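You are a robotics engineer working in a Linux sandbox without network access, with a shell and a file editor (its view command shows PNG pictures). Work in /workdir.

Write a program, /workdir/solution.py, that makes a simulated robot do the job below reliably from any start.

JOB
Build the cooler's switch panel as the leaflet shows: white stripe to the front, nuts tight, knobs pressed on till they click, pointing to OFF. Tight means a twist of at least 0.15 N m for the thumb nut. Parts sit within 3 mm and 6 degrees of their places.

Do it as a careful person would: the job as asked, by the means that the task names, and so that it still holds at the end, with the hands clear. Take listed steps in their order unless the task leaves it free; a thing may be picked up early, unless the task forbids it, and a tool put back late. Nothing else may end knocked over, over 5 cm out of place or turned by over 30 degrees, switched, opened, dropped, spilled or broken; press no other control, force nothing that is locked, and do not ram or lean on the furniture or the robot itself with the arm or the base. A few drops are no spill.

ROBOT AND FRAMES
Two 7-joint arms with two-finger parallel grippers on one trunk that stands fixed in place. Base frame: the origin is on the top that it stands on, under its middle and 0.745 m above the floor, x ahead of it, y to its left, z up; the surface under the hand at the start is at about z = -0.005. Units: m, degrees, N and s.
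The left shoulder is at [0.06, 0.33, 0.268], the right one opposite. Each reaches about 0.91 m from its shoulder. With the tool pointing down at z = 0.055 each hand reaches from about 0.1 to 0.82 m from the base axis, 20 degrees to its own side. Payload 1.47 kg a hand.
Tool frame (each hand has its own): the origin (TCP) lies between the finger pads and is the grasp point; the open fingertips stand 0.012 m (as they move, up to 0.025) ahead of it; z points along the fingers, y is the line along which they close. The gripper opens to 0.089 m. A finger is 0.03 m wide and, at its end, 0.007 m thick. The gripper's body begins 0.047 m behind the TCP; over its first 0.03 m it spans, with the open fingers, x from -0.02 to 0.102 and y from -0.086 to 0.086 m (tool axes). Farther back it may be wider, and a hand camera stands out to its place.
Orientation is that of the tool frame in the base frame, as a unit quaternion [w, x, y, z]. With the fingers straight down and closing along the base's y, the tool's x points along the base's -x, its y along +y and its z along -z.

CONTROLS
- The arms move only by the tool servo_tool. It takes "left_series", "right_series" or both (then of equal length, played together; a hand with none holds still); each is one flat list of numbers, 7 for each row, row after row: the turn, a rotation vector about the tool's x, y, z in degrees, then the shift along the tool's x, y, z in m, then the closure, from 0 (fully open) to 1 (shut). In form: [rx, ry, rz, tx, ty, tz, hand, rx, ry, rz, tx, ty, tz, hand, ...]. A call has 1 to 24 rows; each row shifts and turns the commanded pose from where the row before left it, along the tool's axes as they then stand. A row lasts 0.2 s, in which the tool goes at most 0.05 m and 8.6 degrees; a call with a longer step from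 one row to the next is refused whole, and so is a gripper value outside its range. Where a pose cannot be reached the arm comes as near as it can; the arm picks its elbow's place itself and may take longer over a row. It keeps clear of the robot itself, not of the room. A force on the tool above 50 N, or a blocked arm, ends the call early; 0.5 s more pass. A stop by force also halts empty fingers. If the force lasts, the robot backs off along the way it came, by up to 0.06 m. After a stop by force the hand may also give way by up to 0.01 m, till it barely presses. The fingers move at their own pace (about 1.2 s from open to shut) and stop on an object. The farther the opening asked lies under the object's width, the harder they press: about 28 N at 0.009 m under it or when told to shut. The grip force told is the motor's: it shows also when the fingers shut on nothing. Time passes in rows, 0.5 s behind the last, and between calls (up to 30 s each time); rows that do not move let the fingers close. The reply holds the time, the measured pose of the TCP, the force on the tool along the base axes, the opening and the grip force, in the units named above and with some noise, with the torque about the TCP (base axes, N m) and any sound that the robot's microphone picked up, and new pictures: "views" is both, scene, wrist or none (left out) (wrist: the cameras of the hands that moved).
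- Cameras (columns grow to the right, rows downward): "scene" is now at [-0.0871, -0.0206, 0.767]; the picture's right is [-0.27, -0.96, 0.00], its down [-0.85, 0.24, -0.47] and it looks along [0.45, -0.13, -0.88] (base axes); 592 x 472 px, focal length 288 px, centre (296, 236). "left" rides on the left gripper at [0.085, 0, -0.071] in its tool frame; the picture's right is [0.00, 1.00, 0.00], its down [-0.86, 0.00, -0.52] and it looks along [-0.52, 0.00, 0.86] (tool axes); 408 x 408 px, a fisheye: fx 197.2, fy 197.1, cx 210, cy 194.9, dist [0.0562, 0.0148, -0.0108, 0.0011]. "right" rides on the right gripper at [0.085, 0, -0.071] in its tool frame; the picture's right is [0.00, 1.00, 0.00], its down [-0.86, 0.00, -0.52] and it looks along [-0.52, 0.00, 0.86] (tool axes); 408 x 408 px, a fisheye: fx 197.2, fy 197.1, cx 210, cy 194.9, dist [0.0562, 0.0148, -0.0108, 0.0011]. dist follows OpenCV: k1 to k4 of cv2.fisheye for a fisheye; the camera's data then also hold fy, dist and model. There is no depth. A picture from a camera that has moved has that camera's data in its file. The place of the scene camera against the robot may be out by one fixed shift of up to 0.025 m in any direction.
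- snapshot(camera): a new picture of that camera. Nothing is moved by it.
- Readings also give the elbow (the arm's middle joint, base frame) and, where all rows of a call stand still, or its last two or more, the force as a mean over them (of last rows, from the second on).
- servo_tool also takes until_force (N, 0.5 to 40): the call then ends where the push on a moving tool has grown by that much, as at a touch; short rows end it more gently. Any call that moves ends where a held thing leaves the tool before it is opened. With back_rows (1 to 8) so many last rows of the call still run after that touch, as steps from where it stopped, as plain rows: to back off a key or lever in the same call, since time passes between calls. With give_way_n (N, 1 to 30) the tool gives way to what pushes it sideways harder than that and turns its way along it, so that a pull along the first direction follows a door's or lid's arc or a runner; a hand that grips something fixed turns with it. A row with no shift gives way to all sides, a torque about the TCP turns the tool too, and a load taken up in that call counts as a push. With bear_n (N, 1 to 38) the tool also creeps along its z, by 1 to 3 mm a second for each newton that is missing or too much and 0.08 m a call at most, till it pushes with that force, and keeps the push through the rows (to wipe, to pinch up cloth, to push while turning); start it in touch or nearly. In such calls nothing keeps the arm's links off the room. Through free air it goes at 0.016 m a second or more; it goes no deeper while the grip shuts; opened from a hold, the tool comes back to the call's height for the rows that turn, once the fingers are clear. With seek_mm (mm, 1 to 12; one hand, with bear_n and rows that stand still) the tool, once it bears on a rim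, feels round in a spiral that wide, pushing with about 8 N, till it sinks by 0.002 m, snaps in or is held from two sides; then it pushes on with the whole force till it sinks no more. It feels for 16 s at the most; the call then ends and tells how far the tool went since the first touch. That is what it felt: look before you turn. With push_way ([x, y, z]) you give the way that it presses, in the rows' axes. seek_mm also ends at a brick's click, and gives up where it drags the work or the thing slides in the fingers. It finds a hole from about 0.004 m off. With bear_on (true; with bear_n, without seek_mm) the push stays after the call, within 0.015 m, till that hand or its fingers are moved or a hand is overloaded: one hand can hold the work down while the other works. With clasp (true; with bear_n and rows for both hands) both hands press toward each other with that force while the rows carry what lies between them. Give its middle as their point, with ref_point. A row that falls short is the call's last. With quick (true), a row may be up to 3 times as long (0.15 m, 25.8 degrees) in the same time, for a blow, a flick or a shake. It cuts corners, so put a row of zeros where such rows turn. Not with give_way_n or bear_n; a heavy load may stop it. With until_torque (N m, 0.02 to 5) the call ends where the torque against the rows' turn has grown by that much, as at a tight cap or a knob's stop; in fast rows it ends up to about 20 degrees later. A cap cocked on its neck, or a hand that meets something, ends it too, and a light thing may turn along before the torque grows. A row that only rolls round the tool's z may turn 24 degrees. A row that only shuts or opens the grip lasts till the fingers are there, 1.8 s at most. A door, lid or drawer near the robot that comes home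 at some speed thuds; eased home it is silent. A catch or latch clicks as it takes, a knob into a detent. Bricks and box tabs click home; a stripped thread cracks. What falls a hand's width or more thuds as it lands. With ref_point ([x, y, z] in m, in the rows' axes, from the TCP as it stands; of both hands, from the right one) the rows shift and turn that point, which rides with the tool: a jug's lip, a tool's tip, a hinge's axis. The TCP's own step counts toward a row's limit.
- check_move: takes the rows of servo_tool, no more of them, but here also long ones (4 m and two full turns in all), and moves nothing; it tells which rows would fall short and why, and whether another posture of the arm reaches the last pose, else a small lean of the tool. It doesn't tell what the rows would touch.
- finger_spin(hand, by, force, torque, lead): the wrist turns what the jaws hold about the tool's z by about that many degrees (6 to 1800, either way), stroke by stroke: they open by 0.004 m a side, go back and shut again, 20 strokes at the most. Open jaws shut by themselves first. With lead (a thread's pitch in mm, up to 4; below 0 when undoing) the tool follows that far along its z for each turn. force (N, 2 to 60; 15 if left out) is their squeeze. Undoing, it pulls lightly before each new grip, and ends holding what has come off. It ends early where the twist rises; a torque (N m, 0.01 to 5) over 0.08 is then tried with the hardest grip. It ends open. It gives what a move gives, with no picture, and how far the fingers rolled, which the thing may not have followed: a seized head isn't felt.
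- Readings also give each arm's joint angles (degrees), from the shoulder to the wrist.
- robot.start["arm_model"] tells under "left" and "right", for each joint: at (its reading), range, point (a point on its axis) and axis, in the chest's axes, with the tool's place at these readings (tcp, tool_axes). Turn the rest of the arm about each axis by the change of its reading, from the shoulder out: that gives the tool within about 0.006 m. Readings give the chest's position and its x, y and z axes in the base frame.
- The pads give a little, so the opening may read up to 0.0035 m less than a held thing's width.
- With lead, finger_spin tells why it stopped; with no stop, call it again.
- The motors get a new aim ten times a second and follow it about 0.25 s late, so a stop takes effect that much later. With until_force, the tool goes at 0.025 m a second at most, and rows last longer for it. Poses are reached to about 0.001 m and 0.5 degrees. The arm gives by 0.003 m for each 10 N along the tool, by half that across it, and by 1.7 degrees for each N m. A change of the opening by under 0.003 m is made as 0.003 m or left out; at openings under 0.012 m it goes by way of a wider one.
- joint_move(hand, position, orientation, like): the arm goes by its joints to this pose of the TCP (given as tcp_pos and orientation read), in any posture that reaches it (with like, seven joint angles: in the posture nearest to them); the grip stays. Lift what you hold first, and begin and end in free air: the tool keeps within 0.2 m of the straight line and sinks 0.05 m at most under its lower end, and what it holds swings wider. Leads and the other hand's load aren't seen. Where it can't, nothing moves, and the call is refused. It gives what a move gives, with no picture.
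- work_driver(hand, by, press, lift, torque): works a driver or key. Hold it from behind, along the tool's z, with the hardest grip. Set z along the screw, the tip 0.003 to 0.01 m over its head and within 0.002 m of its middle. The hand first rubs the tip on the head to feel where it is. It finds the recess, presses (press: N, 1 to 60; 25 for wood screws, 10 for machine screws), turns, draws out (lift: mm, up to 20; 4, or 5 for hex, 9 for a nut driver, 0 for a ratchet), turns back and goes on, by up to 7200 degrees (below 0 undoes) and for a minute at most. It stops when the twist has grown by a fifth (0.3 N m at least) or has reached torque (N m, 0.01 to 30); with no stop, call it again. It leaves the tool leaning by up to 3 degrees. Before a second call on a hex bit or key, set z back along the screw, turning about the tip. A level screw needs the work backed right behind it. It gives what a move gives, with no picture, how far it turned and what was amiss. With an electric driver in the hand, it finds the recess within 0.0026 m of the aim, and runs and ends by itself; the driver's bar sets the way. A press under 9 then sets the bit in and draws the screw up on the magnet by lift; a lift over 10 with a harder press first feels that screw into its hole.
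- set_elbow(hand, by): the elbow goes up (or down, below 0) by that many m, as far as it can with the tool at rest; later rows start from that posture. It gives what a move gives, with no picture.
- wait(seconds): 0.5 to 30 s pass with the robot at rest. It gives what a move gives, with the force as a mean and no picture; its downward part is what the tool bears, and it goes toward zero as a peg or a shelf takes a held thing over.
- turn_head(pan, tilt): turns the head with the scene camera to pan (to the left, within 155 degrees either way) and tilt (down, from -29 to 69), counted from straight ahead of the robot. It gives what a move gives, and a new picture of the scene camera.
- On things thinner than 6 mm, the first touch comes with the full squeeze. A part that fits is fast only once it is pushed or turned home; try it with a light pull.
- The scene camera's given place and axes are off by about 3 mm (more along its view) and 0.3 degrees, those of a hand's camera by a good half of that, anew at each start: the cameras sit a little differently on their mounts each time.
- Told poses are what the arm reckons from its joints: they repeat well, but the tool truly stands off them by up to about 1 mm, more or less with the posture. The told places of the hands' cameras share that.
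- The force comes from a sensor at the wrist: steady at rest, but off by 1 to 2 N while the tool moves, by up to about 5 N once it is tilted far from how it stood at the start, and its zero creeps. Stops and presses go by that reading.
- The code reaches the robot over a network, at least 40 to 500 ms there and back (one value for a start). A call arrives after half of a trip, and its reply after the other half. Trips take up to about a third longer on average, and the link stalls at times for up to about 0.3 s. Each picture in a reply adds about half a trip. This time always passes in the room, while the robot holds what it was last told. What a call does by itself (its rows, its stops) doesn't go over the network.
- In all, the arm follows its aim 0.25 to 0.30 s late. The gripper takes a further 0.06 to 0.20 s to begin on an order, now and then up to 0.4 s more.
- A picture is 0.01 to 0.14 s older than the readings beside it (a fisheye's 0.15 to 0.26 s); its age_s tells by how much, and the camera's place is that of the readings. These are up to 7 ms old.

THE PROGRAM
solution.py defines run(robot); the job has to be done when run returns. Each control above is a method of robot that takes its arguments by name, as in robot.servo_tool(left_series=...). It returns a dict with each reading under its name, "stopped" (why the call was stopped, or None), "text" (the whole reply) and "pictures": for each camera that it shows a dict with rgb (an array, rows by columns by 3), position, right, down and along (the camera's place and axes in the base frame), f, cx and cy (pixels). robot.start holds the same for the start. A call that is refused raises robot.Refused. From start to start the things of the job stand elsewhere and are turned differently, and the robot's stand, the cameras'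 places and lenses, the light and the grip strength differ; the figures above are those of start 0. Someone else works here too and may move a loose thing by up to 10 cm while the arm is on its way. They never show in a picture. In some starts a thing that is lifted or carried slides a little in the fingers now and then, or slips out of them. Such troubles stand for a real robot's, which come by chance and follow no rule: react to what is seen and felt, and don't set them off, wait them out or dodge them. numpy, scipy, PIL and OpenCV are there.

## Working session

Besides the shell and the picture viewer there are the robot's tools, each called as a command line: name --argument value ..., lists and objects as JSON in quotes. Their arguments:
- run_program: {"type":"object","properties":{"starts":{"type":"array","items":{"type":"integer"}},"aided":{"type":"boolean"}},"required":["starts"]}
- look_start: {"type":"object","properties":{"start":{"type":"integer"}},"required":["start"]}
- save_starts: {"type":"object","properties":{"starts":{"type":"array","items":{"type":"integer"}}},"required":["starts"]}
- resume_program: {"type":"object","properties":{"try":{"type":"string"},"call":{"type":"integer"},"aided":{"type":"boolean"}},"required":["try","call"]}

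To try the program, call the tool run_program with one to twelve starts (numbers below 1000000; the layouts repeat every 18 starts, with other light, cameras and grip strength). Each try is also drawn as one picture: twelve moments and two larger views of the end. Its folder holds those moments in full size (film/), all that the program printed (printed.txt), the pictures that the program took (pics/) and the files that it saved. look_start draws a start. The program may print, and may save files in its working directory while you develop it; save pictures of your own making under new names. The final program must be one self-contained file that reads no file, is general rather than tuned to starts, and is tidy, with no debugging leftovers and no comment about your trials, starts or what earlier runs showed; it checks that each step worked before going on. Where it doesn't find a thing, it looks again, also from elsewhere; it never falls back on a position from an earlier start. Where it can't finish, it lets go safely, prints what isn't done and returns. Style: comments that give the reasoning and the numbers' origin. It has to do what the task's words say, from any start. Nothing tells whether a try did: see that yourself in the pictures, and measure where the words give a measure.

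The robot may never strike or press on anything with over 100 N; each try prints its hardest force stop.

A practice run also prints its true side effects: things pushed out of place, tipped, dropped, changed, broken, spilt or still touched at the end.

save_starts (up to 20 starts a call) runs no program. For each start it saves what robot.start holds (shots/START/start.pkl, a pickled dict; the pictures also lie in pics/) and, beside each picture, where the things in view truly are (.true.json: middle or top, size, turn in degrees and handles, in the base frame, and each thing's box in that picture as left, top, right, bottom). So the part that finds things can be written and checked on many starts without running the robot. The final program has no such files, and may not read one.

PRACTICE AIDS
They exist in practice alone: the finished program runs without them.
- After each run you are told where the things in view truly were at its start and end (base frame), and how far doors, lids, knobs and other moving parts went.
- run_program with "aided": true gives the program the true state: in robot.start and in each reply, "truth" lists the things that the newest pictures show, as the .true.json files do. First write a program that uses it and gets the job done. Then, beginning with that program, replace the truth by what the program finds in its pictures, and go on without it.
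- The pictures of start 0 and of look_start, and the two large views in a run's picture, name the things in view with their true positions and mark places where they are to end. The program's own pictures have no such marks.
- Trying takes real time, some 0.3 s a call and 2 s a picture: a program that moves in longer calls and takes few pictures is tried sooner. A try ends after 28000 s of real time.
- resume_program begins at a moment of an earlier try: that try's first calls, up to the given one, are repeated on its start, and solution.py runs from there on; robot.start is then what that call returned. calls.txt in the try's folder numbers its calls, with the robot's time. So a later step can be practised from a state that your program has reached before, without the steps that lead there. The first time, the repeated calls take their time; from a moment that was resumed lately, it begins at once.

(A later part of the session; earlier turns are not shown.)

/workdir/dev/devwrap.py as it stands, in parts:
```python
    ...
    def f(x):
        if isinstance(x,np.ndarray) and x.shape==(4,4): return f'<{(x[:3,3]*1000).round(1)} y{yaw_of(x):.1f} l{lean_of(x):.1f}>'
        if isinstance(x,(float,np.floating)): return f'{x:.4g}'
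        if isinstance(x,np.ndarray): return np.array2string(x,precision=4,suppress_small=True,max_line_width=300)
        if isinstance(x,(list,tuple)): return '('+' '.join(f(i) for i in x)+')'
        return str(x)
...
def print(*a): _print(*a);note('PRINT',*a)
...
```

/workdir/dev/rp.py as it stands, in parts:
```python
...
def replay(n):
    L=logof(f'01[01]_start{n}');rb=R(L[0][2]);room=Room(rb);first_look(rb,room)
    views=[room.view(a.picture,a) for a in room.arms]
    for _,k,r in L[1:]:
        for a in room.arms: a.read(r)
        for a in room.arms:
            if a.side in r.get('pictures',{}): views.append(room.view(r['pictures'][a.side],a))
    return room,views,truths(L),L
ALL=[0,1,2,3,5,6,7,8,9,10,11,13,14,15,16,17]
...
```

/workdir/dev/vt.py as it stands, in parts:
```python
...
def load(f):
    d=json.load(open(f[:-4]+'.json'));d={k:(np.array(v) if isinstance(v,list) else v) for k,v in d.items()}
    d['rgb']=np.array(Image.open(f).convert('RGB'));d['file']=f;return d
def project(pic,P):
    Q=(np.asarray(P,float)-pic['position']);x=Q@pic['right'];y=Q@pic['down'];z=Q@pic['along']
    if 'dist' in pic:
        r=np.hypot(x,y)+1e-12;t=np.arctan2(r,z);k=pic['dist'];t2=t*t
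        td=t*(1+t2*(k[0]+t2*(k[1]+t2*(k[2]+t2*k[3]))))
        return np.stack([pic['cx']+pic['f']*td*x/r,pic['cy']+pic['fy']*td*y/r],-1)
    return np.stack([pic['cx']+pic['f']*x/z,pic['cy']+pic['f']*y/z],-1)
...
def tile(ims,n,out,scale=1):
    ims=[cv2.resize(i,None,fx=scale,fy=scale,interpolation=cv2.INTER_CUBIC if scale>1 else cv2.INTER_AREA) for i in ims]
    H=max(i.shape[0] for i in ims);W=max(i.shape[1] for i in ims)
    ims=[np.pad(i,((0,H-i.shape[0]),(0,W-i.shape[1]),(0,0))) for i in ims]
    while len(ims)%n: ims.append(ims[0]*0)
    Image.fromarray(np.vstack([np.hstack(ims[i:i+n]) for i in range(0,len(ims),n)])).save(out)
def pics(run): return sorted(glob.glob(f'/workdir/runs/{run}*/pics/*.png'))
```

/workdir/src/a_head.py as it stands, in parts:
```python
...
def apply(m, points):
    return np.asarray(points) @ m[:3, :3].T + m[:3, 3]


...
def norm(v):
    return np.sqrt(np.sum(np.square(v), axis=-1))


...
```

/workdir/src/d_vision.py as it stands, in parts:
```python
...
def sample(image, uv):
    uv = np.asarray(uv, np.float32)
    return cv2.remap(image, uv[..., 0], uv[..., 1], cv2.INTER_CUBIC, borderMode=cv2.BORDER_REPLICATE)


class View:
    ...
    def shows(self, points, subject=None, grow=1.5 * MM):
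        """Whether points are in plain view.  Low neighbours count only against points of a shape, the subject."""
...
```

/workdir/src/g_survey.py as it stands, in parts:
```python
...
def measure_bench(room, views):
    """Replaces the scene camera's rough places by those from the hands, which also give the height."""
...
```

```bash
cd /workdir && cat src/g_survey.py src/h_parts.py; cat dev/e8.py dev/devwrap.py dev/mk.sh dev/lib.py dev/rp.py dev/fake.py dev/t8.py
```

```text
# ----------------------------------------------------------------------------
# Getting to know the bench
# ----------------------------------------------------------------------------

def first_look(robot, room):
    """Finds the chassis, the leaflet and the wall roughly, before any arm moves."""
    picture = robot.start['pictures']['scene']
    for pan in (0, 35, -35, None):
        views = [room.view(picture)]
        chart = Chart(views, room.height + 0.008, (0.35, 0), (0.42, 0.72))
        # The robot faces the bench, so the chassis's back points more ahead than behind.
        likeness, chassis = chart.find(CHASSIS, range(-180, 0, 5))
        chassis[2, 3] = room.height
        leaflet, quality = find_leaflet(views, chassis)
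        if likeness > 0.2 and quality > 0.45:
            room.wall.pose = Chart(views, room.height).wall(chassis)
            room.chassis.pose, room.leaflet.pose = chassis, leaflet
            return
        if pan is not None:
            picture = robot.turn_head(pan=pan, tilt=62)['pictures']['scene']
    raise Trouble('the chassis and the leaflet are not to be seen')


def sweep(room, spots, views, count, heights=(0.2, 0.34), sharpness=600):
    """Adds up to count hand views, each time the one that shows most of what is still poorly seen.

    Sharpness is in pixels a metre on the bench, summed over the views as squares.
    """
    def seen(view):
        scale = view.picture['f'] * (view.eye[2] - room.height) / norm(spots - view.eye) ** 2
        return np.minimum(view.shows(spots, grow=0.012) * (scale / sharpness) ** 2, 0.7)

    offers = []
    for arm in room.arms:
        joints = arm.plain_postures(240, heights, (0, -15, -25))
        offers += [(arm, q, seen(room.view(arm.picture, arm, q))) for q in joints[arm.spare(joints, arm.gap).min(1) > 0.03]]
    known = sum((seen(view) for view in views), np.zeros(len(spots)))
    for _ in range(count):
        gains = [np.sqrt(np.minimum(known + new, 1)).mean() - np.sqrt(np.minimum(known, 1)).mean() for *_, new in offers]
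        # Past 80 degrees of its first joint an arm has to thread by the mast.
        effort = [1 + norm((q - arm.joints) * WEIGHTS) / 400 + (q[0] > 80) for arm, q, _ in offers]
        best = np.argmax(np.divide(gains, effort))
        if gains[best] < 0.005:
            break
        arm, joints, _ = offers.pop(best)
        try:
            arm.travel(joints)
        except NoWay:
            note('noway', arm.side, arm.joints.round(), joints.round())  #D
            continue
        views.append(arm.look())
        known += seen(views[-1])
        note('sweep', arm.side, gains[best], np.minimum(known, 1).mean())  #D
    return views


def on_bench(room, points):
    """Whether points are over the bench, which is 0.8 m deep, and within a hand's reach."""
    depth = -apply(inverse(room.wall.pose), points)[..., 1]
    reach = np.minimum(*[norm((points - at)[..., :2]) for at in SHOULDER.values()])
    return (depth > 0.04) & (depth < 0.82) & (reach < 0.85)


def bench_spots(room, centre, radius):
    """A grid over a round piece of the bench."""
    grid = np.mgrid[-1:1:25j, -1:1:25j, 0:1].reshape(3, -1).T
    spots = [*centre[:2], room.height + 0.015] + grid[norm(grid) <= 1] * radius
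    return spots[on_bench(room, spots)]


def measure_bench(room, views):
    """Replaces the scene camera's rough places by those from the hands, which also give the height."""
    rough = room.chassis.pose
    chart = Chart(views, room.height + 0.008, rough[:2, 3], (0.24, 0.24))
    chassis = chart.find(CHASSIS, yaw_of(rough) + np.arange(-6, 6.1, 2))[1]
    chassis[2, 3] = room.height
    room.chassis.pose, quality = refine(views, CHASSIS, chassis, LEVEL, (4, 3, 2, 2))
    note('chassis', room.chassis.pose, quality)  #D
    if quality < 0.4:
        raise Trouble('the hand cameras do not find the chassis')
    calibrate(views, room.arms, room.chassis)
    room.height = room.chassis.pose[2, 3]
    shift = (room.chassis.pose - rough)[:3, 3]
    room.wall.pose = shifted(room.wall.pose, shift)
    leaflet, room.leaflet.pose = shifted(room.leaflet.pose, shift), None
    room.leaflet.pose = refine(views, LEAFLET_FACE, leaflet, reaches=(8, 5, 3, 2))[0]
    note('leaflet', room.leaflet.pose, apart(leaflet, room.leaflet.pose))  #D


# ----------------------------------------------------------------------------
# The parts: how each is found and how it may be held
# ----------------------------------------------------------------------------

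class Part(Thing):
    """A loose part.

    widths maps each yaw of the hand against the part to the part's width there, in mm.
    tips are the heights of the fingertips over its foot, the best first, and offsets places along it.
    period is the turn after which it fits its seat again, and mark tells its front from its back.
    """

    def __init__(self, name, shape, widths, tips, period, mark=None, offsets=(0,)):
        super().__init__(name, shape)
        self.widths, self.tips, self.period, self.mark, self.offsets = widths, tips, period, mark, offsets
        self.round = shape.round[0]
        self.seated = False

    def fit(self, views, poses, span=0.018):
        """A score from 0 to 1 and the pose that fits best near one of some poses, which go once round."""
        gains, poses = aim(views, self.shape, poses, span)
        crests = [i for i in np.argsort(-gains) if gains[i] >= max(gains[i - 1], np.roll(gains, -1)[i])]
        fits = [refine(views, self.shape, poses[i], ON_BENCH[:5] + (0,) if self.round else ON_BENCH, (3, 2, 2))
                for i in crests[:4]]
        return max(((quality * resemblance(views, self.shape, at), at) for at, quality in fits), key=lambda f: f[0])

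    def face(self, views, at):
        """The pose at, turned so that the part's mark is where the views show it."""
        if self.mark:
            for turns in (np.arange(0, 360, 8), np.arange(-6, 6.1)) if self.round else ((0, 180),):
                at = max((at @ pose(yaw=t) for t in turns), key=lambda p: mark_evidence(views, self.shape, p, *self.mark))
        return at


def all_parts():
    def all_round(width, first=0):
        return dict.fromkeys(range(first, 360, 30), width)

    # The fingertips stay over the 8 mm high frames and rings, and over the feet of lamp and fuse holder.
    parts = [Part(colour + ' switch', switch_shape(colour), {0: 26, 90: 30, 180: 26, 270: 30}, (10,), 360, ('brass', 'bench'))
             for colour in ('yellow', 'black', 'blue')]
    parts += [Part('fuse holder', FUSE, all_round(13), (15,), 30), Part('pilot lamp', LAMP, all_round(12), (14.5,), 30),
              Part('capacitor', CAPACITOR, {0: 36, 90: 18, 180: 36, 270: 18}, (12,), 180),
              Part('face plate', PLATE, {0: 58, 180: 58}, (9, 14), 360, ('white', 'navy'), (0, 30, -30, 60, -60))]
    parts += [Part('thumb nut', NUT, all_round(22), (4,), 30) for _ in range(2)]
    # A knob has twelve flats.  Taken by its corners it would turn in the fingers.
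    return parts + [Part('pointer knob', KNOB, all_round(38, 15), (3.5, 8), 360, ('red', 'white')) for _ in range(3)]


def peaks(layer, where):
    """The cells of a layer's local maxima, the highest first."""
    cells = np.argwhere((layer == cv2.dilate(layer, np.ones((5, 5)))) & (layer > 0.15) & where)
    return cells[np.argsort(-layer[tuple(cells.T)])]


def dark_spots(views, height, centre, span):
    """The capacitor's top is as grey as the bench: it shows by its dark, colourless sides alone."""
    chart = Chart(views, height + 0.006, centre, (span, span))
    dark = np.clip(-chart.tints[..., 0], 0, 0.3) * (norm(chart.tints[..., 1:]) < 0.1)
    return 10 * (blurred(dark, 4) - blurred(dark, 10)) * np.minimum(chart.weight / 400 ** 2, 1)


def find_parts(room, views, wanted, centre, span):
    """Gives a pose to each wanted part that the views show within span of centre."""
    chart = Chart(views, room.height + 0.016, centre, (span, span))
    cells = np.stack(np.indices(chart.weight.shape), -1)
    ground = chart.points(cells) * [1, 1, 0] + (room.height + 0.003) * UP
    free = (chart.weight > 1) & on_bench(room, ground)
    for thing in room.body + room.things():
        free[free] = thing.gap(ground[free], 0.006, 0) > 0
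    for part in sorted(wanted, key=lambda p: (p.shape is CAPACITOR, -p.shape.size)):
        if part.shape is PLATE:
            likeness, at = chart.find(PLATE, range(0, 180, 4), free, rim=10)
            hints = [(likeness, at[:3, 3], yaw_of(at) + np.arange(-2, 3))]
        else:
            layer = dark_spots(views, room.height, centre, span) if part.shape is CAPACITOR else chart.likeness(part.shape)
            hints = [(layer[tuple(cell)], chart.points(cell), [0] if part.round else range(0, part.period, 15))
                     for cell in peaks(layer, free)[:6 if part.shape is CAPACITOR else 3]]
        found = []
        for likeness, place, yaws in hints:
            near = sorted((v for v in views if v.shows(place[None])[0]), key=lambda v: norm(v.eye - place))
            score, at = part.fit(near[:5] or views[-1:], [pose([*place[:2], room.height], yaw=yaw) for yaw in yaws])
            note('cand', part.name, score, at, likeness)  #D
            if score > LIKELY:
                found.append((score * likeness, at, near))
            if score > SURE:
                break
        if found:
            score, at, near = max(found, key=lambda f: f[0])
            part.pose = part.face(near, at)
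            free[free] = part.gap(ground[free], 0.008, 0) > 0
            note('found', part.name, score, part.pose)  #D


SURE, LIKELY = 1.0, 0.2
def run(robot):
    room=Room(robot);first_look(robot,room)
    views=[room.view(a.picture,a) for a in room.arms]
    for a in room.arms: a.slide(shifted(a.tool,max(0.35-a.tool[2,3],0.001)*UP),0.04)
    sweep(room,bench_spots(room,room.chassis.middle,0.5),views,10)


# ---- development harness (not part of the final program)
import pickle, time, traceback
_LOG=[];_T0=time.time();_NOW=[0.0];_TRUTH={}
def note(*a):
    def f(x):
        if isinstance(x,np.ndarray) and x.shape==(4,4): return f'<{(x[:3,3]*1000).round(1)} y{yaw_of(x):.1f} l{lean_of(x):.1f}>'
        if isinstance(x,(float,np.floating)): return f'{x:.4g}'
        if isinstance(x,np.ndarray): return np.array2string(x,precision=4,suppress_small=True,max_line_width=300)
        if isinstance(x,(list,tuple)): return '('+' '.join(f(i) for i in x)+')'
        return str(x)
    _NOTES.write(f'[{_NOW[0]:.0f}/{time.time()-_T0:.0f}#{len(_LOG)}] '+' '.join(f(x) for x in a)+'\n');_NOTES.flush()
class _Spy:
    def __init__(s,r): s.r=r;s.start=r.start;s.Refused=r.Refused
    def __getattr__(s,n):
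        def call(**k):
            r=getattr(s.r,n)(**k);_NOW[0]=r.get('time',_NOW[0]);_LOG.append((n,k,r));return r
        return call
_run=run;_print=print
def print(*a): _print(*a);note('PRINT',*a)
def run(robot):
    global _NOTES
    _NOTES=open('notes.txt','w');_LOG.append(('start',{},robot.start))
    try: _run(_Spy(robot))
    except Exception: print(traceback.format_exc()[-1200:])
    note('end cpu',time.process_time());pickle.dump(_LOG,open('log.pkl','wb'))
#!/bin/bash
# usage: mk.sh [extra dev files]
cd /workdir; cat src/*.py "$@" dev/devwrap.py > solution.py; python -c "import ast;ast.parse(open('solution.py').read())" && wc -l solution.py
import glob,pickle,sys,time,json
for _f in sorted(glob.glob('/workdir/src/*.py')): exec(compile(open(_f).read(),_f,'exec'))
from vt import tile,load,pics
np.set_printoptions(precision=4,suppress=True,linewidth=170)
def overlay(v,items,size=None,scale=5,masked=True):
    U=[borders(v,s,T)[1] for s,T in items];uv=np.concatenate(U)
    if not len(uv): return np.zeros((10,10,3),np.uint8)
    c=(uv.min(0)+uv.max(0))/2
    w,h=size if size else (uv.max(0)-uv.min(0)+16).astype(int)
    M=np.array([[scale,0,(w/2-c[0])*scale],[0,scale,(h/2-c[1])*scale]])
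    im=cv2.warpAffine(np.ascontiguousarray(v.picture['rgb']),M,(int(w*scale),int(h*scale)),flags=cv2.INTER_CUBIC)
    im=np.clip(im*1.3,0,255).astype(np.uint8)
    for p in uv@M[:,:2].T+M[:,2]: cv2.circle(im,(int(round(p[0])),int(round(p[1]))),1,(255,0,255),-1)
    return im
def fmt(T): return f'{(T[:3,3]*1000).round(2)} yaw {yaw_of(T):.2f} lean {lean_of(T):.2f}'
class FakeArm:
    def __init__(s,n): s.side=n;s.lens_error=np.eye(4)
    def take(s,r):
        q=r[s.side+'_orientation'];s.tool=pose(r[s.side+'_tcp_pos'],Rotation.from_quat([*q[1:],q[0]]).as_matrix());s.gap=r[s.side+'_finger_gap']
from lib import *
import lib
lib.note=lambda *a:None
class R:
    def __init__(s,start): s.start=start
def logof(d): return pickle.load(open(glob.glob(f'/workdir/runs/{d}')[-1]+'/log.pkl','rb'))
def truths(L):
    out=[]
    for _,_,r in L:
        for t in r.get('truth',[]):
            if not any(t['name']==o['name'] and norm(np.array(t['centre'])-o['centre'])<0.005 for o in out): out.append(t)
    for t in out:
        T=pose([*t['centre'][:2],t['foot_top_z'][0]],yaw=t['yaw'])
        if 'switch' in t['name']: T=T@pose([0,-0.004,0])
        if 'chassis' in t['name']: T=T@pose([0,0,-0.006])
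        t['T']=T
    return out
def replay(n):
    L=logof(f'01[01]_start{n}');rb=R(L[0][2]);room=Room(rb);first_look(rb,room)
    views=[room.view(a.picture,a) for a in room.arms]
    for _,k,r in L[1:]:
        for a in room.arms: a.read(r)
        for a in room.arms:
            if a.side in r.get('pictures',{}): views.append(room.view(r['pictures'][a.side],a))
    return room,views,truths(L),L
ALL=[0,1,2,3,5,6,7,8,9,10,11,13,14,15,16,17]
if __name__=='__main__':
    E=[]
    for n in ALL:
        L=logof(f'01[01]_start{n}')
        for c,k,r in L:
            if c=='joint_move':
                s=k['hand'];q=np.array(r[s+'_joint angles']);d=norm(ball_centres(s,q)-ball_centres(s,np.array(k['like']))).max();E.append((d,norm(np.array(r[s+'_tcp_pos'])-k['position'])))
                if d>0.015: print(n,np.round(k['like']),np.round(q-k['like']),round(d,3))
    print(np.percentile(E,[50,90,100],axis=0))
    room,views,tr,L=replay(7)
    tile([v.picture['rgb'] for v in views],4,'/tmp/a.png')
from maps import *
class Refused(Exception): pass
class Fake:
    Refused=Refused
    def __init__(s,n):
        s.start=pickle.load(open(f'/workdir/shots/{n}/start.pkl','rb'));s.r=dict(s.start);s.moves=0
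    def set(s,side,q):
        T=tool_at(side,q);x,y,z,w=Rotation.from_matrix(T[:3,:3]).as_quat()
        s.r.update({side+'_tcp_pos':T[:3,3],side+'_orientation':[w,x,y,z],side+'_joint angles':q});p=s.start['pictures'][side]
        C=T@inverse(tool_at(side,s.start[side+'_joint angles']))@camera_of(p)
        s.r['pictures']={side:dict(p,position=C[:3,3],right=C[:3,0],down=C[:3,1],along=C[:3,2])};return dict(s.r)
    def joint_move(s,hand,position,orientation,like): s.moves+=1;return s.set(hand,np.array(like))
    def check_move(s,**k): return {'text':''}
    def servo_tool(s,**k):
        side='left' if 'left_series' in k else 'right';q=np.array(s.r[side+'_joint angles']);T=tool_at(side,q)
        for row in np.reshape(k[side+'_series'],(-1,7)):
            T=T@pose(row[3:6],Rotation.from_rotvec(np.radians(row[:3])).as_matrix())
            Q=postures(side,T,np.arange(-168,168.1,0.5));q=Q[abs(Q-q).sum(1).argmin()];s.r[side+'_finger_gap']=OPEN*(1-row[6])
        return s.set(side,q)
from rp import *
from multiprocessing import Pool
def one(n):
    room,views,tr,L=replay(n);N=[];lib.note=lambda *a:N.append(a);measure_bench(room,views);t=time.time()
    find_parts(room,views,room.parts,room.chassis.middle,0.66);out=[]
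    def err(name,T):
        c=min([t for t in tr if t['name']==name],key=lambda t:norm((t['T']-T)[:2,3]));return norm((c['T']-T)[:2,3])*1000,wrap(yaw_of(T)-yaw_of(c['T']))
    C=[(a[1],a[2],err(a[1],a[3])[0]) for a in N if a[0]=='cand' and a[3] is not None]
    F=[(p.name,*err(p.name,p.pose),p.period) if p.pose is not None else (p.name,999,0,30) for p in room.parts]
    print(n,round(time.time()-t,1),'dz',round(1000*(room.height-np.mean([t['T'][2,3] for t in tr if 'chas' not in t['name']])),1),' '.join(f'{a[:3]} {d:.1f}'+(f'/{wrap(y,p):.0f}' if p>30 else '') for a,d,y,p in F),'caprank',[i for i,c in enumerate([c for c in C if c[0]=='capacitor']) if c[2]<5],flush=True)
    return C
with Pool(2) as P: C=sum(P.map(one,ALL),[])
for name in dict.fromkeys(c[0] for c in C):
    print(name,'true',np.sort([c[1] for c in C if c[0]==name and c[2]<5])[[0,1,2,-3,-1]].round(2),'false',np.sort([0,0,0]+[c[1] for c in C if c[0]==name and c[2]>=5])[-3:].round(2))
```

```bash
cd /workdir && cat dev/base0.py | head -110; cat dev/e6.py dev/e7.py; cat dev/vt.py dev/maps.py; ls runs; ls runs/008*; 
```

```text
import numpy as np, pickle
from scipy.spatial.transform import Rotation as Rot

def quat_R(q): return Rot.from_quat([q[1],q[2],q[3],q[0]]).as_matrix()
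def Rz(a): return Rot.from_euler('z',a,degrees=True).as_matrix()
def down(yaw=0,pitch=0):
    # pitch>0: fingers lean forward (away from the camera side)
    return Rz(yaw)@Rot.from_euler('y',-pitch,degrees=True).as_matrix()@np.diag([-1.,1,-1])
CAM=np.array([0.085,0,-0.071])
class Arm:
    def __init__(s,robot,name):
        s.r=robot;s.n=name;s.take(robot.start);s.g=0.0 if s.last[name+'_finger_gap']>0.085 else 1.0
    def take(s,r):
        s.last=r;s.p=np.array(r[s.n+'_tcp_pos']);s.R=quat_R(r[s.n+'_orientation']);return r
    def rows(s,p,R,step=0.045,p0=None,R0=None):
        p0=s.p if p0 is None else p0;R0=s.R if R0 is None else R0
        rv=Rot.from_matrix(R0.T@R).as_rotvec()
        n=int(max(1,np.ceil(np.linalg.norm(p-p0)/step),np.ceil(np.degrees(np.linalg.norm(rv))/8)))
        out=[];Rc=R0
        for i in range(n):
            out.append(list(np.degrees(rv/n))+list(Rc.T@((p-p0)/n))+[s.g]);Rc=Rc@Rot.from_rotvec(rv/n).as_matrix()
        return out
    def servo(s,rows,**k):
        return s.take(s.r.servo_tool(**{s.n+'_series':[float(x) for r in rows for x in r]},**k))
    def go(s,p,R=None,step=0.045,**k):
        p=np.array(p,float);R=s.R if R is None else R
        rows=s.rows(p,R,step)
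        for i in range(0,len(rows),24):
            r=s.servo(rows[i:i+24],**k)
            if r['stopped']:break
        print(s.n,'go',p.round(4),'->',s.p,'ang',round(np.degrees(Rot.from_matrix(s.R.T@R).magnitude()),2),'F',r[s.n+'_wrist_force'],r['stopped'],'t',r['time'])
        return r
    def grip(s,gap):
        s.g=float(np.clip(1-gap/0.089,0,1));r=s.servo([[0]*6+[s.g]])
        print(s.n,'grip',gap,r[s.n+'_finger_gap'],r[s.n+'_grasp_force'],r[s.n+'_wrist_force'],s.p);return r
    def snap(s):
        return s.r.snapshot(camera=s.n)
    def cam_at(s,c,R):
        s.go(np.array(c)-R@CAM,R);return s.snap()
def truth(r):
    return r['truth']

# ---- kinematics (right-arm sign convention; left flips joints 1,3,5,7)
SIGN={'right':np.ones(7),'left':np.array([-1,1,-1,1,-1,1,-1.])}
SH={'right':np.array([0.06,-0.33,0.268]),'left':np.array([0.06,0.33,0.268])}
LIM=np.array([[-175,175],[-116,118],[-175,175],[-3,181],[-175,175],[-95,178],[-175,175.]])
OFF=np.array([[0,0,0],[0,0,0],[0,0,.293],[.0525,0,0],[-.0775,0,.3425],[0,0,0],[-.076,0,.097]])
def rot(ax,a):
    a=np.radians(a);c,s=np.cos(a),np.sin(a);M=np.zeros(np.shape(a)+(3,3));i,j=(ax+1)%3,(ax+2)%3
    M[...,ax,ax]=1;M[...,i,i]=c;M[...,j,j]=c;M[...,j,i]=s;M[...,i,j]=-s;return M
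def fk(side,q):
    q=np.asarray(q)*SIGN[side];R=np.eye(3);p=SH[side];Rs=[];ps=[]
    for i in range(7):
        p=p+R@OFF[i];R=R@rot(2-i%2,q[...,i]);Rs.append(R);ps.append(np.broadcast_to(p,R.shape[:-1]))
    ps.append(p+R[...,2]*0.1498);Rs.append(R*[-1,-1,1]);return ps,Rs
def ik(side,p,R,q7=np.arange(-170,171,5.)):
    R6=(R*[-1,-1,1])@rot(2,-q7)
    W=p-R[:,2]*0.1498-R6@OFF[6]-SH[side]
    a=OFF[2]+OFF[3];b=OFF[4];la,lb=np.linalg.norm(a),np.linalg.norm(b);d=np.linalg.norm(W,axis=-1)
    out=[]
    with np.errstate(invalid='ignore'):
        q4=np.degrees(np.arccos((d*d-la*la-lb*lb)/(2*la*lb))+np.arctan2(a[0],a[2])-np.arctan2(b[0],b[2]))
        w4=rot(1,-q4)@a+b; w6=np.einsum('nji,nj->ni',R6,W)
        s5=np.degrees(np.arcsin(-w6[:,1]/w4[:,0]))
        for q5 in (s5,180-s5):
            w5=np.einsum('nij,nj->ni',rot(2,-q5),w4)
            q6=np.degrees(np.arctan2(w5[:,0],w5[:,2])-np.arctan2(w6[:,0],w6[:,2]))
            M=R6@rot(1,-q6)@rot(2,-q5)@rot(1,-q4)
            for s in (1,-1):
                q1=np.degrees(np.arctan2(s*M[:,1,2],s*M[:,0,2]));q2=s*np.degrees(np.arccos(M[:,2,2]));q3=np.degrees(np.arctan2(s*M[:,2,1],-s*M[:,2,0]))
                out.append(np.stack([q1,q2,q3,q4,q5,q6,q7],1))
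    Q=(np.concatenate(out)+179)%360-179
    return Q[((Q>LIM[:,0]+5)&(Q<LIM[:,1]-5)).all(1)]*SIGN[side]
def Rq(R):
    x,y,z,w=Rot.from_matrix(R).as_quat();return [float(w),float(x),float(y),float(z)]
def jm(s,p,R):
    p=np.array(p,float);Q=ik(s.n,p,R,np.arange(-168,169,1.))
    q=Q[np.argmin(abs(Q[:,2])+abs(Q[:,4])+0.3*np.maximum(abs(Q[:,6])-140,0))]
    try: r=s.take(s.r.joint_move(hand=s.n,position=p.tolist(),orientation=Rq(R),like=q.tolist()))
    except s.r.Refused as e: print('REFUSED',e);return
    print(s.n,'jm',p.round(4),'->',s.p,q.round(0),np.round(r[s.n+'_joint angles']-q,1),r['stopped'],r['time'])
Arm.jm=jm
Z7=lambda s:[0]*6+[s.g]
def fine(s,p,R,tol=0.0005):
    p=np.array(p,float)
    for i in range(5):
        e=p-s.p;a=Rot.from_matrix(s.R.T@R).as_rotvec()
        if np.linalg.norm(e[:2])<tol and abs(e[2])<0.001 and np.degrees(np.linalg.norm(a))<0.5:break
        k=1 if np.linalg.norm(e)>0.003 else 0.7
        s.servo(s.rows(s.p+k*e,s.R@Rot.from_rotvec(k*a).as_matrix(),0.02))
Arm.fine=fine
def rep(s,tag,p):
    r=s.last;extra=[l for l in r['text'].split('\n') if not l.startswith(('left_','right_','chest','head','time','left joints','right joints'))]
    print(tag,r['time'],((s.p-p)*1000).round(1),'yaw',round(np.degrees(np.arctan2(-s.R[1,0],-s.R[0,0])),1),'F',r[s.n+'_wrist_force'],'T',r[s.n+'_torque'],r[s.n+'_finger_gap'],r[s.n+'_grasp_force'],[e[:230].replace('the force on the tool changed by as much as was asked; the commanded pose now lies on the row\'s line, as far along as the tool got','') for e in extra])
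Arm.rep=rep
def tip(g): return np.sqrt(0.055**2-(g/2-0.009)**2)-0.0298
ZT=-0.0087;CY=-91.67
def seat(x,z): return np.array([.2145,-.0325,ZT+z])+Rz(CY)@[x,0,0]
U=np.array([0,0,1.])
def pick(A,xy,yaw,w,h,opening=0.016):
    p=np.array([*xy,ZT+h+tip(w)]);R=down(yaw);A.grip(w+opening);A.jm(p+0.08*U,R);A.fine(p,R);A.grip(0);A.go(p+0.08*U,R,step=0.02);return h+tip(w)
def tr(robot,A,name):
    r=A.snap();print([(t['centre'],t['yaw'],t['tilt'],t['foot_top_z'],{k:v for k,v in t.items() if k not in ('centre','yaw','tilt','foot_top_z','name','size')}) for t in r['truth'] if name in t['name']])
def run(robot):
    L=Arm(robot,'left');R=Arm(robot,'right')
    R.go([0.3,-0.1,0.3]);R.jm([0.15,-0.7,0.3],down(90))
    p=seat(0,0.12);L.jm(p,down(CY-90));rng=np.random.default_rng(0)
    for amp,n in ((0.003,1),(0.01,1),(0.01,10)):
        for i in range(6):
            d=np.r_[rng.choice([-1,1],3)*amp*200,rng.choice([-1,1],3)*amp,0]
            R1=Rot.from_rotvec(np.radians(d[:3])).as_matrix()
            L.servo([d]+L.rows(np.zeros(3),np.eye(3),amp*1.7321/n+1e-6,d[3:6],R1));print('wig',amp,n,np.sign(d[3:6]),((L.p-p)*1000).round(1),L.last['left_joint angles'])
    for name,xy,yaw,pyaw,w,h,x in (('blue',(.3344,.2927),-110.9-90,CY-90,.03,.009,-.072),('yellow',(.3657,.1673),-91.5,CY,.026,.009,.072),
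         ('fuse',(.2341,.1846),-90,CY,.013,.015,.036),('capac',(.2992,.2242),23.4+180,CY,.036,.0135,-.110),('plate',(.3614,-.0565),-87.6,CY,.058,.008,0)):
        d=pick(L,xy,yaw,w,h);p=seat(x,0.011+d);Rm=down(pyaw);up=0.03 if name=='plate' else 0.018
        L.jm(p+0.08*U,Rm)
        for off in {'fuse':[(1,0),(0,-1.5),(-1,1)],'capac':[(0,0),(1,0),(0,1.5),(0,0)]}.get(name,[(0,0)]):
            o=Rz(CY)@[off[0]/1000,off[1]/1000,0];L.fine(p+o+up*U,Rm);L.rep(name+' hover',p)
            L.servo([[0,0,0,0,0,0.002,1]]*int(up/0.002+3),until_force=3);L.rep(' touch',p)
            L.servo([Z7(L)]*6,bear_n=5,views='wrist',**({'seek_mm':2.5} if name=='fuse' else {}));L.rep(' bear',p)
            if name in('fuse','capac'):L.servo([[0,0,0,0,0,-0.0015,1]]);L.rep(' ease',p)
        L.grip(w+0.008);L.go(L.p+0.08*U,Rm,step=0.02);tr(robot,L,name)
    L.jm([0.15,0.7,0.3],down(-90));A=R
    for xy,x,off in (((.348,-.2664),.137,0),((.3086,-.3802),-.137,0.001)):
        d=pick(A,xy,180,.022,.004);p=seat(x,0.055+d);Rm=down(-120);A.jm(p+0.06*U,Rm);A.fine(p+0.006*U+[off,0,0],Rm);A.rep('nut hover',p)
        A.servo([[0,0,0,0,0,0.002,1]]*15,until_force=3);A.rep(' touch',p)
        A.servo([Z7(A)]*6,bear_n=4,views='wrist');A.rep(' bear',p)
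        for i in range(4):
            A.take(robot.finger_spin(hand='right',by=720 if i==0 else 1800,lead=1.0,torque=0.2));A.rep(' spin',p);tr(robot,A,'nut')
            if 'twist' in A.last['text']:break
        A.grip(0.034);A.go(A.p+0.06*U,step=0.02)
    for xy,yaw,x,off in (((.213,-.332),-174,.072,0),((.2206,-.4151),-95,-.072,0.001)):
        gy=180 if off==0 else 150;pp=np.array([*xy,ZT+0.003+tip(.039)]);A.grip(0.055);A.jm(pp+[0.08,0,0.08],down(gy));A.go(pp+0.08*U);A.fine(pp,down(gy));A.grip(0);A.go(pp+0.08*U);A.go(pp+[0.08,0,0.1])
        p=seat(x,0.051+0.003+tip(.039));Rm=down(gy+CY-yaw);A.jm(p+0.06*U,Rm);A.fine(p+0.006*U+[off,0,0],Rm);A.rep('knob hover',p)
        A.servo([[0,0,0,0,0,0.002,1]]*12,until_force=3);A.rep(' touch',p)
        for f in (5,12,20,30,38):
            A.servo([Z7(A)]*6,bear_n=f);A.rep(' bear',p)
        A.servo([[0,0,0,0,0,-0.01,1]]);A.rep(' ease',p)
        A.grip(0.05);A.go(A.p+0.06*U,step=0.02);tr(robot,A,'knob')
import time
def best(side,T,flip=None,near=None):
    Q=postures(side,T,np.arange(-168,169,2.))
    if flip is not None: Q=Q[(abs(Q[:,4])>90)==flip]
    if not len(Q): return None
    g=self_gap(ball_centres(side,Q))
    c=-np.minimum(g,0.03)*3000-np.minimum(slack(Q),15)*2+0.1*abs(Q[:,2]) if near is None else abs(Q-near).sum(1)
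    return Q[c.argmin()]
def jq(A,q):
    T=tool_at(A.n,q);t=time.time();q0=np.array(A.last[A.n+'_joint angles'])
    path=q0+np.linspace(0,1,20)[:,None]*(q-q0);P=link_frames(A.n,path)[0][:,7];d=unit(P[-1]-P[0]);dev=norm(np.cross(P-P[0],d)).max()
    info=f'dev {dev:.2f} sink {min(P[0,2],P[-1,2])-P[:,2].min():.3f} pathgap {self_gap(ball_centres(A.n,path)).min():.3f} gap {self_gap(ball_centres(A.n,q)):.3f}'
    try: r=A.take(A.r.joint_move(hand=A.n,position=T[:3,3].tolist(),orientation=Rq(T[:3,:3]),like=q.tolist()))
    except A.r.Refused as e: print('REFUSED',q.round(),info,str(e)[:200],round(time.time()-t,1));return False
    print('jq',q.round(),np.round(r[A.n+'_joint angles']-q),info,r['stopped'],r['time'],round(time.time()-t,1));return True
def run(robot):
    np.set_printoptions(suppress=True,linewidth=200)
    L=Arm(robot,'left');R=Arm(robot,'right');log=[]
    def shot(A,cam):
        r=A.servo([Z7(A)],views=cam);log.append(r)
    jq(R,best('right',pose([0.25,-0.4,0.3],downward(60)),0))
    jq(L,best('left',pose([0.25,0.1,0.3],downward(90,-110)))if 0 else best('left',pose([0.28,0.05,0.3],downward(-100,50)),0));shot(L,'wrist')
    robot.turn_head(pan=-70,tilt=50);shot(R,'scene')
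    az=-70;u=turn(2,az)[:,0];B=np.array([.06,-.33,0])
    home=best('right',pose(B+0.3*u+0.2*UP,downward(az+180)),0)
    for n,(r_,yaw) in enumerate(((0.2,180),(0.17,135),(0.17,45),(0.15,90),(0.14,180),(0.14,-135),(0.125,180),(0.125,45),(0.115,180),(0.105,180))):
        print('----',r_,yaw)
        if n%2==0: jq(R,home)
        T=pose(B+r_*u+0.025*UP,downward(az+yaw));q=best('right',T)
        if q is None: continue
        print('low',q.round(),self_gap(ball_centres('right',q)).round(3))
        for h in (0.07,0.04):
            qh=best('right',shifted(T,h*UP),near=q)
            if qh is not None and jq(R,qh):break
        else:
            qh=best('right',shifted(T,0.07*UP+0.07*u),near=q)
            if not jq(R,qh): continue
            R.go(T[:3,3]+0.06*UP,T[:3,:3])
        t=time.time();c=robot.check_move(right_series=[float(x) for r in R.rows(T[:3,3],T[:3,:3],0.02) for x in r]);print(c['text'],round(time.time()-t,1))
        R.go(T[:3,3],T[:3,:3],step=0.02);q=np.array(R.last['right_joint angles']);print('   at',q,self_gap(ball_centres('right',q)).round(3))
        R.servo([Z7(R)]*10);print('   still',R.last['right_joint angles'],R.p)
        if n in (0,4,8): shot(L,'both')
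        R.go(T[:3,3]+0.08*UP,T[:3,:3],step=0.02);print('   up',R.last['right_joint angles'])
    jq(R,home)
    jq(R,best('right',pose([0.3,-0.2,0.25],downward(180)),0));shot(L,'wrist')
    jq(R,best('right',pose([0.3,-0.2,0.25],downward(90)),0));shot(L,'wrist');R.grip(0.03);shot(L,'wrist')
    jq(R,home)
    for p,yaw,pitch in (([0.1,0.12,0.1],-130,40),([-0.03,0.12,0.12],-90,40),([-0.15,0.1,0.15],-45,20),([0.2,0.0,0.2],180,0)):
        q=best('left',pose(p,downward(yaw,pitch)))
        if q is not None and jq(L,q): shot(L,'wrist')
    pickle.dump(log,open('log.pkl','wb'))
    jq(L,best('left',pose([0.38,-0.1,0.12],downward(-90)),0))
    jq(L,best('left',pose([0.57,0.33,0.12],downward(-60)),0))
import numpy as np, json, cv2, glob, os
from PIL import Image
def load(f):
    d=json.load(open(f[:-4]+'.json'));d={k:(np.array(v) if isinstance(v,list) else v) for k,v in d.items()}
    d['rgb']=np.array(Image.open(f).convert('RGB'));d['file']=f;return d
def project(pic,P):
    Q=(np.asarray(P,float)-pic['position']);x=Q@pic['right'];y=Q@pic['down'];z=Q@pic['along']
    if 'dist' in pic:
        r=np.hypot(x,y)+1e-12;t=np.arctan2(r,z);k=pic['dist'];t2=t*t
        td=t*(1+t2*(k[0]+t2*(k[1]+t2*(k[2]+t2*k[3]))))
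        return np.stack([pic['cx']+pic['f']*td*x/r,pic['cy']+pic['fy']*td*y/r],-1)
    return np.stack([pic['cx']+pic['f']*x/z,pic['cy']+pic['f']*y/z],-1)
def ortho(pic,c,u,v,w,h,res):
    a,b=np.meshgrid((np.arange(int(w/res))*res-w/2),(np.arange(int(h/res))*res-h/2))
    P=np.array(c)+a[...,None]*np.array(u)+b[...,None]*np.array(v)
    uv=project(pic,P).astype(np.float32)
    return cv2.remap(pic['rgb'],uv[...,0],uv[...,1],cv2.INTER_CUBIC)
def tile(ims,n,out,scale=1):
    ims=[cv2.resize(i,None,fx=scale,fy=scale,interpolation=cv2.INTER_CUBIC if scale>1 else cv2.INTER_AREA) for i in ims]
    H=max(i.shape[0] for i in ims);W=max(i.shape[1] for i in ims)
    ims=[np.pad(i,((0,H-i.shape[0]),(0,W-i.shape[1]),(0,0))) for i in ims]
    while len(ims)%n: ims.append(ims[0]*0)
    Image.fromarray(np.vstack([np.hstack(ims[i:i+n]) for i in range(0,len(ims),n)])).save(out)
def pics(run): return sorted(glob.glob(f'/workdir/runs/{run}*/pics/*.png'))
from lib import *
def things(s):
    out=[]
    for c in ('scene','left','right'):
        for t in json.load(open(f'/workdir/shots/{s}/pics/000_{c}.true.json'))['things']:
            if not any(t['name']==o['name'] and norm(np.array(t['centre'])-o['centre'])<0.005 for o in out): out.append(t)
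    return out
if __name__=='__main__':
    col={'blue':(0,80,255),'black':(0,0,0),'yellow':(220,190,0),'capac':(120,120,120),'lamp':(255,0,0),'fuse':(0,160,0),'plate':(30,30,130),'nut':(180,110,0),'knob':(255,0,255),'leaflet':(0,200,200),'chassis':(150,100,50)}
    ims=[]
    for s in range(18):
        im=np.full((520,640,3),255,np.uint8);S=340
        px=lambda p:(int(320-p[1]*S),int(370-p[0]*S))
        for y in (.33,-.33):
            cv2.circle(im,px((.06,y)),int(.065*S),(150,150,150),-1);cv2.circle(im,px((.06,y)),int(.725*S),(200,200,200),1);cv2.circle(im,px((.06,y)),int(.21*S),(200,200,200),1)
        cv2.circle(im,px((0,0)),int(.05*S),(60,60,60),-1);cv2.line(im,px((.07,0)),px((-.16,0)),(60,60,60),10)
        T=things(s)
        for t in T:
            c=[v for k,v in col.items() if k in t['name']];c=c[0] if c else (0,255,0)
            P=apply(pose(t['centre'],yaw=t['yaw']),np.array([[1,1,0],[1,-1,0],[-1,-1,0],[-1,1,0]])*np.array(t['size'])/2)
            pts=np.array([px(p) for p in P])
            (cv2.polylines(im,[pts],True,c,2) if 'leaf' in t['name'] else cv2.fillPoly(im,[pts],c))
        cv2.putText(im,f'{s} n={len(T)}',(5,25),0,0.8,(0,0,0),2);cv2.rectangle(im,(0,0),(639,519),(0,0,0));ims.append(im)
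    tile(ims[:9],3,'/tmp/m0.png');tile(ims[9:],3,'/tmp/m1.png')
002_start12
003_start7
004_start7
005_start12
006_start12
007_start12
008_start12
009_start12
010_start0
010_start1
010_start6
010_start7
011_start10
011_start11
011_start13
011_start14
011_start15
011_start16
011_start17
011_start2
011_start3
011_start5
011_start8
011_start9
calls.txt
film
film.png
pics
printed.txt
solution.py
```

View /workdir/start0/pics/000_scene.png

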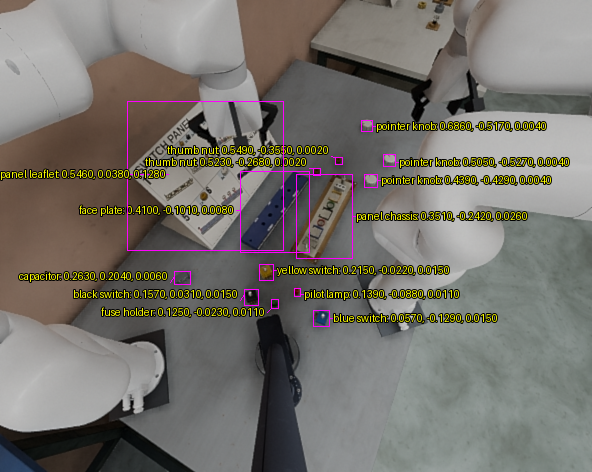

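```bash
cd /workdir/dev && cat > t11.py <<'E'
from rp import *
from multiprocessing import Pool
def one(n):
    room,views,tr,L=replay(n);measure_bench(room,views)
    def ortho(v,T,xs,ys,f):
        X,Y=np.meshgrid(xs,ys);return np.clip(sample(np.float32(v.picture['rgb']),v.project(apply(T,f(X,Y)))),0,255).astype(np.uint8)
    c=room.chassis;pts=apply(c.pose,[[x,0,.02] for x in np.linspace(-.14,.14,9)])
    v=max(views,key=lambda v:v.shows(pts).sum()-3*norm(v.eye-c.middle))
    a=ortho(v,c.pose,np.arange(-.17,.17,.001),np.arange(.045,-.045,-.001),lambda X,Y:np.dstack([X,Y,0*X+.015]))
    lf=room.leaflet;pts=apply(lf.pose,[[x,-.01,z] for x in (-.18,0,.18) for z in (.03,.15,.28)])
    v=max(views,key=lambda v:v.shows(pts).sum()-8*norm(v.eye-pts[4]))
    b=ortho(v,lf.pose,np.linspace(-.21,.21,340),np.linspace(.3,0,230),lambda X,Y:np.dstack([X,0*X,Y]))
    return np.vstack([a[:,:340],b])
with Pool(2) as P: ims=P.map(one,ALL)
tile(ims,4,'/tmp/a.png')
E
python t11.py; python - <<'E'
from vt import *
P=pics('008');print(len(P),[os.path.basename(p) for p in P])
P2=pics('007');print(len(P2))
tile([load(p)['rgb'] for p in P[3:]],5,'/tmp/b.png',0.8)
E
```

```text
28 ['000_left.png', '000_right.png', '000_scene.png', '044_left.png', '048_left.png', '061_left.png', '065_left.png', '081_left.png', '086_left.png', '092_left.png', '097_left.png', '108_left.png', '114_left.png', '123_left.png', '129_left.png', '133_left.png', '144_left.png', '147_left.png', '165_right.png', '168_right.png', '171_right.png', '174_right.png', '189_right.png', '193_right.png', '196_right.png', '199_right.png', '225_right.png', '250_right.png']
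27
```

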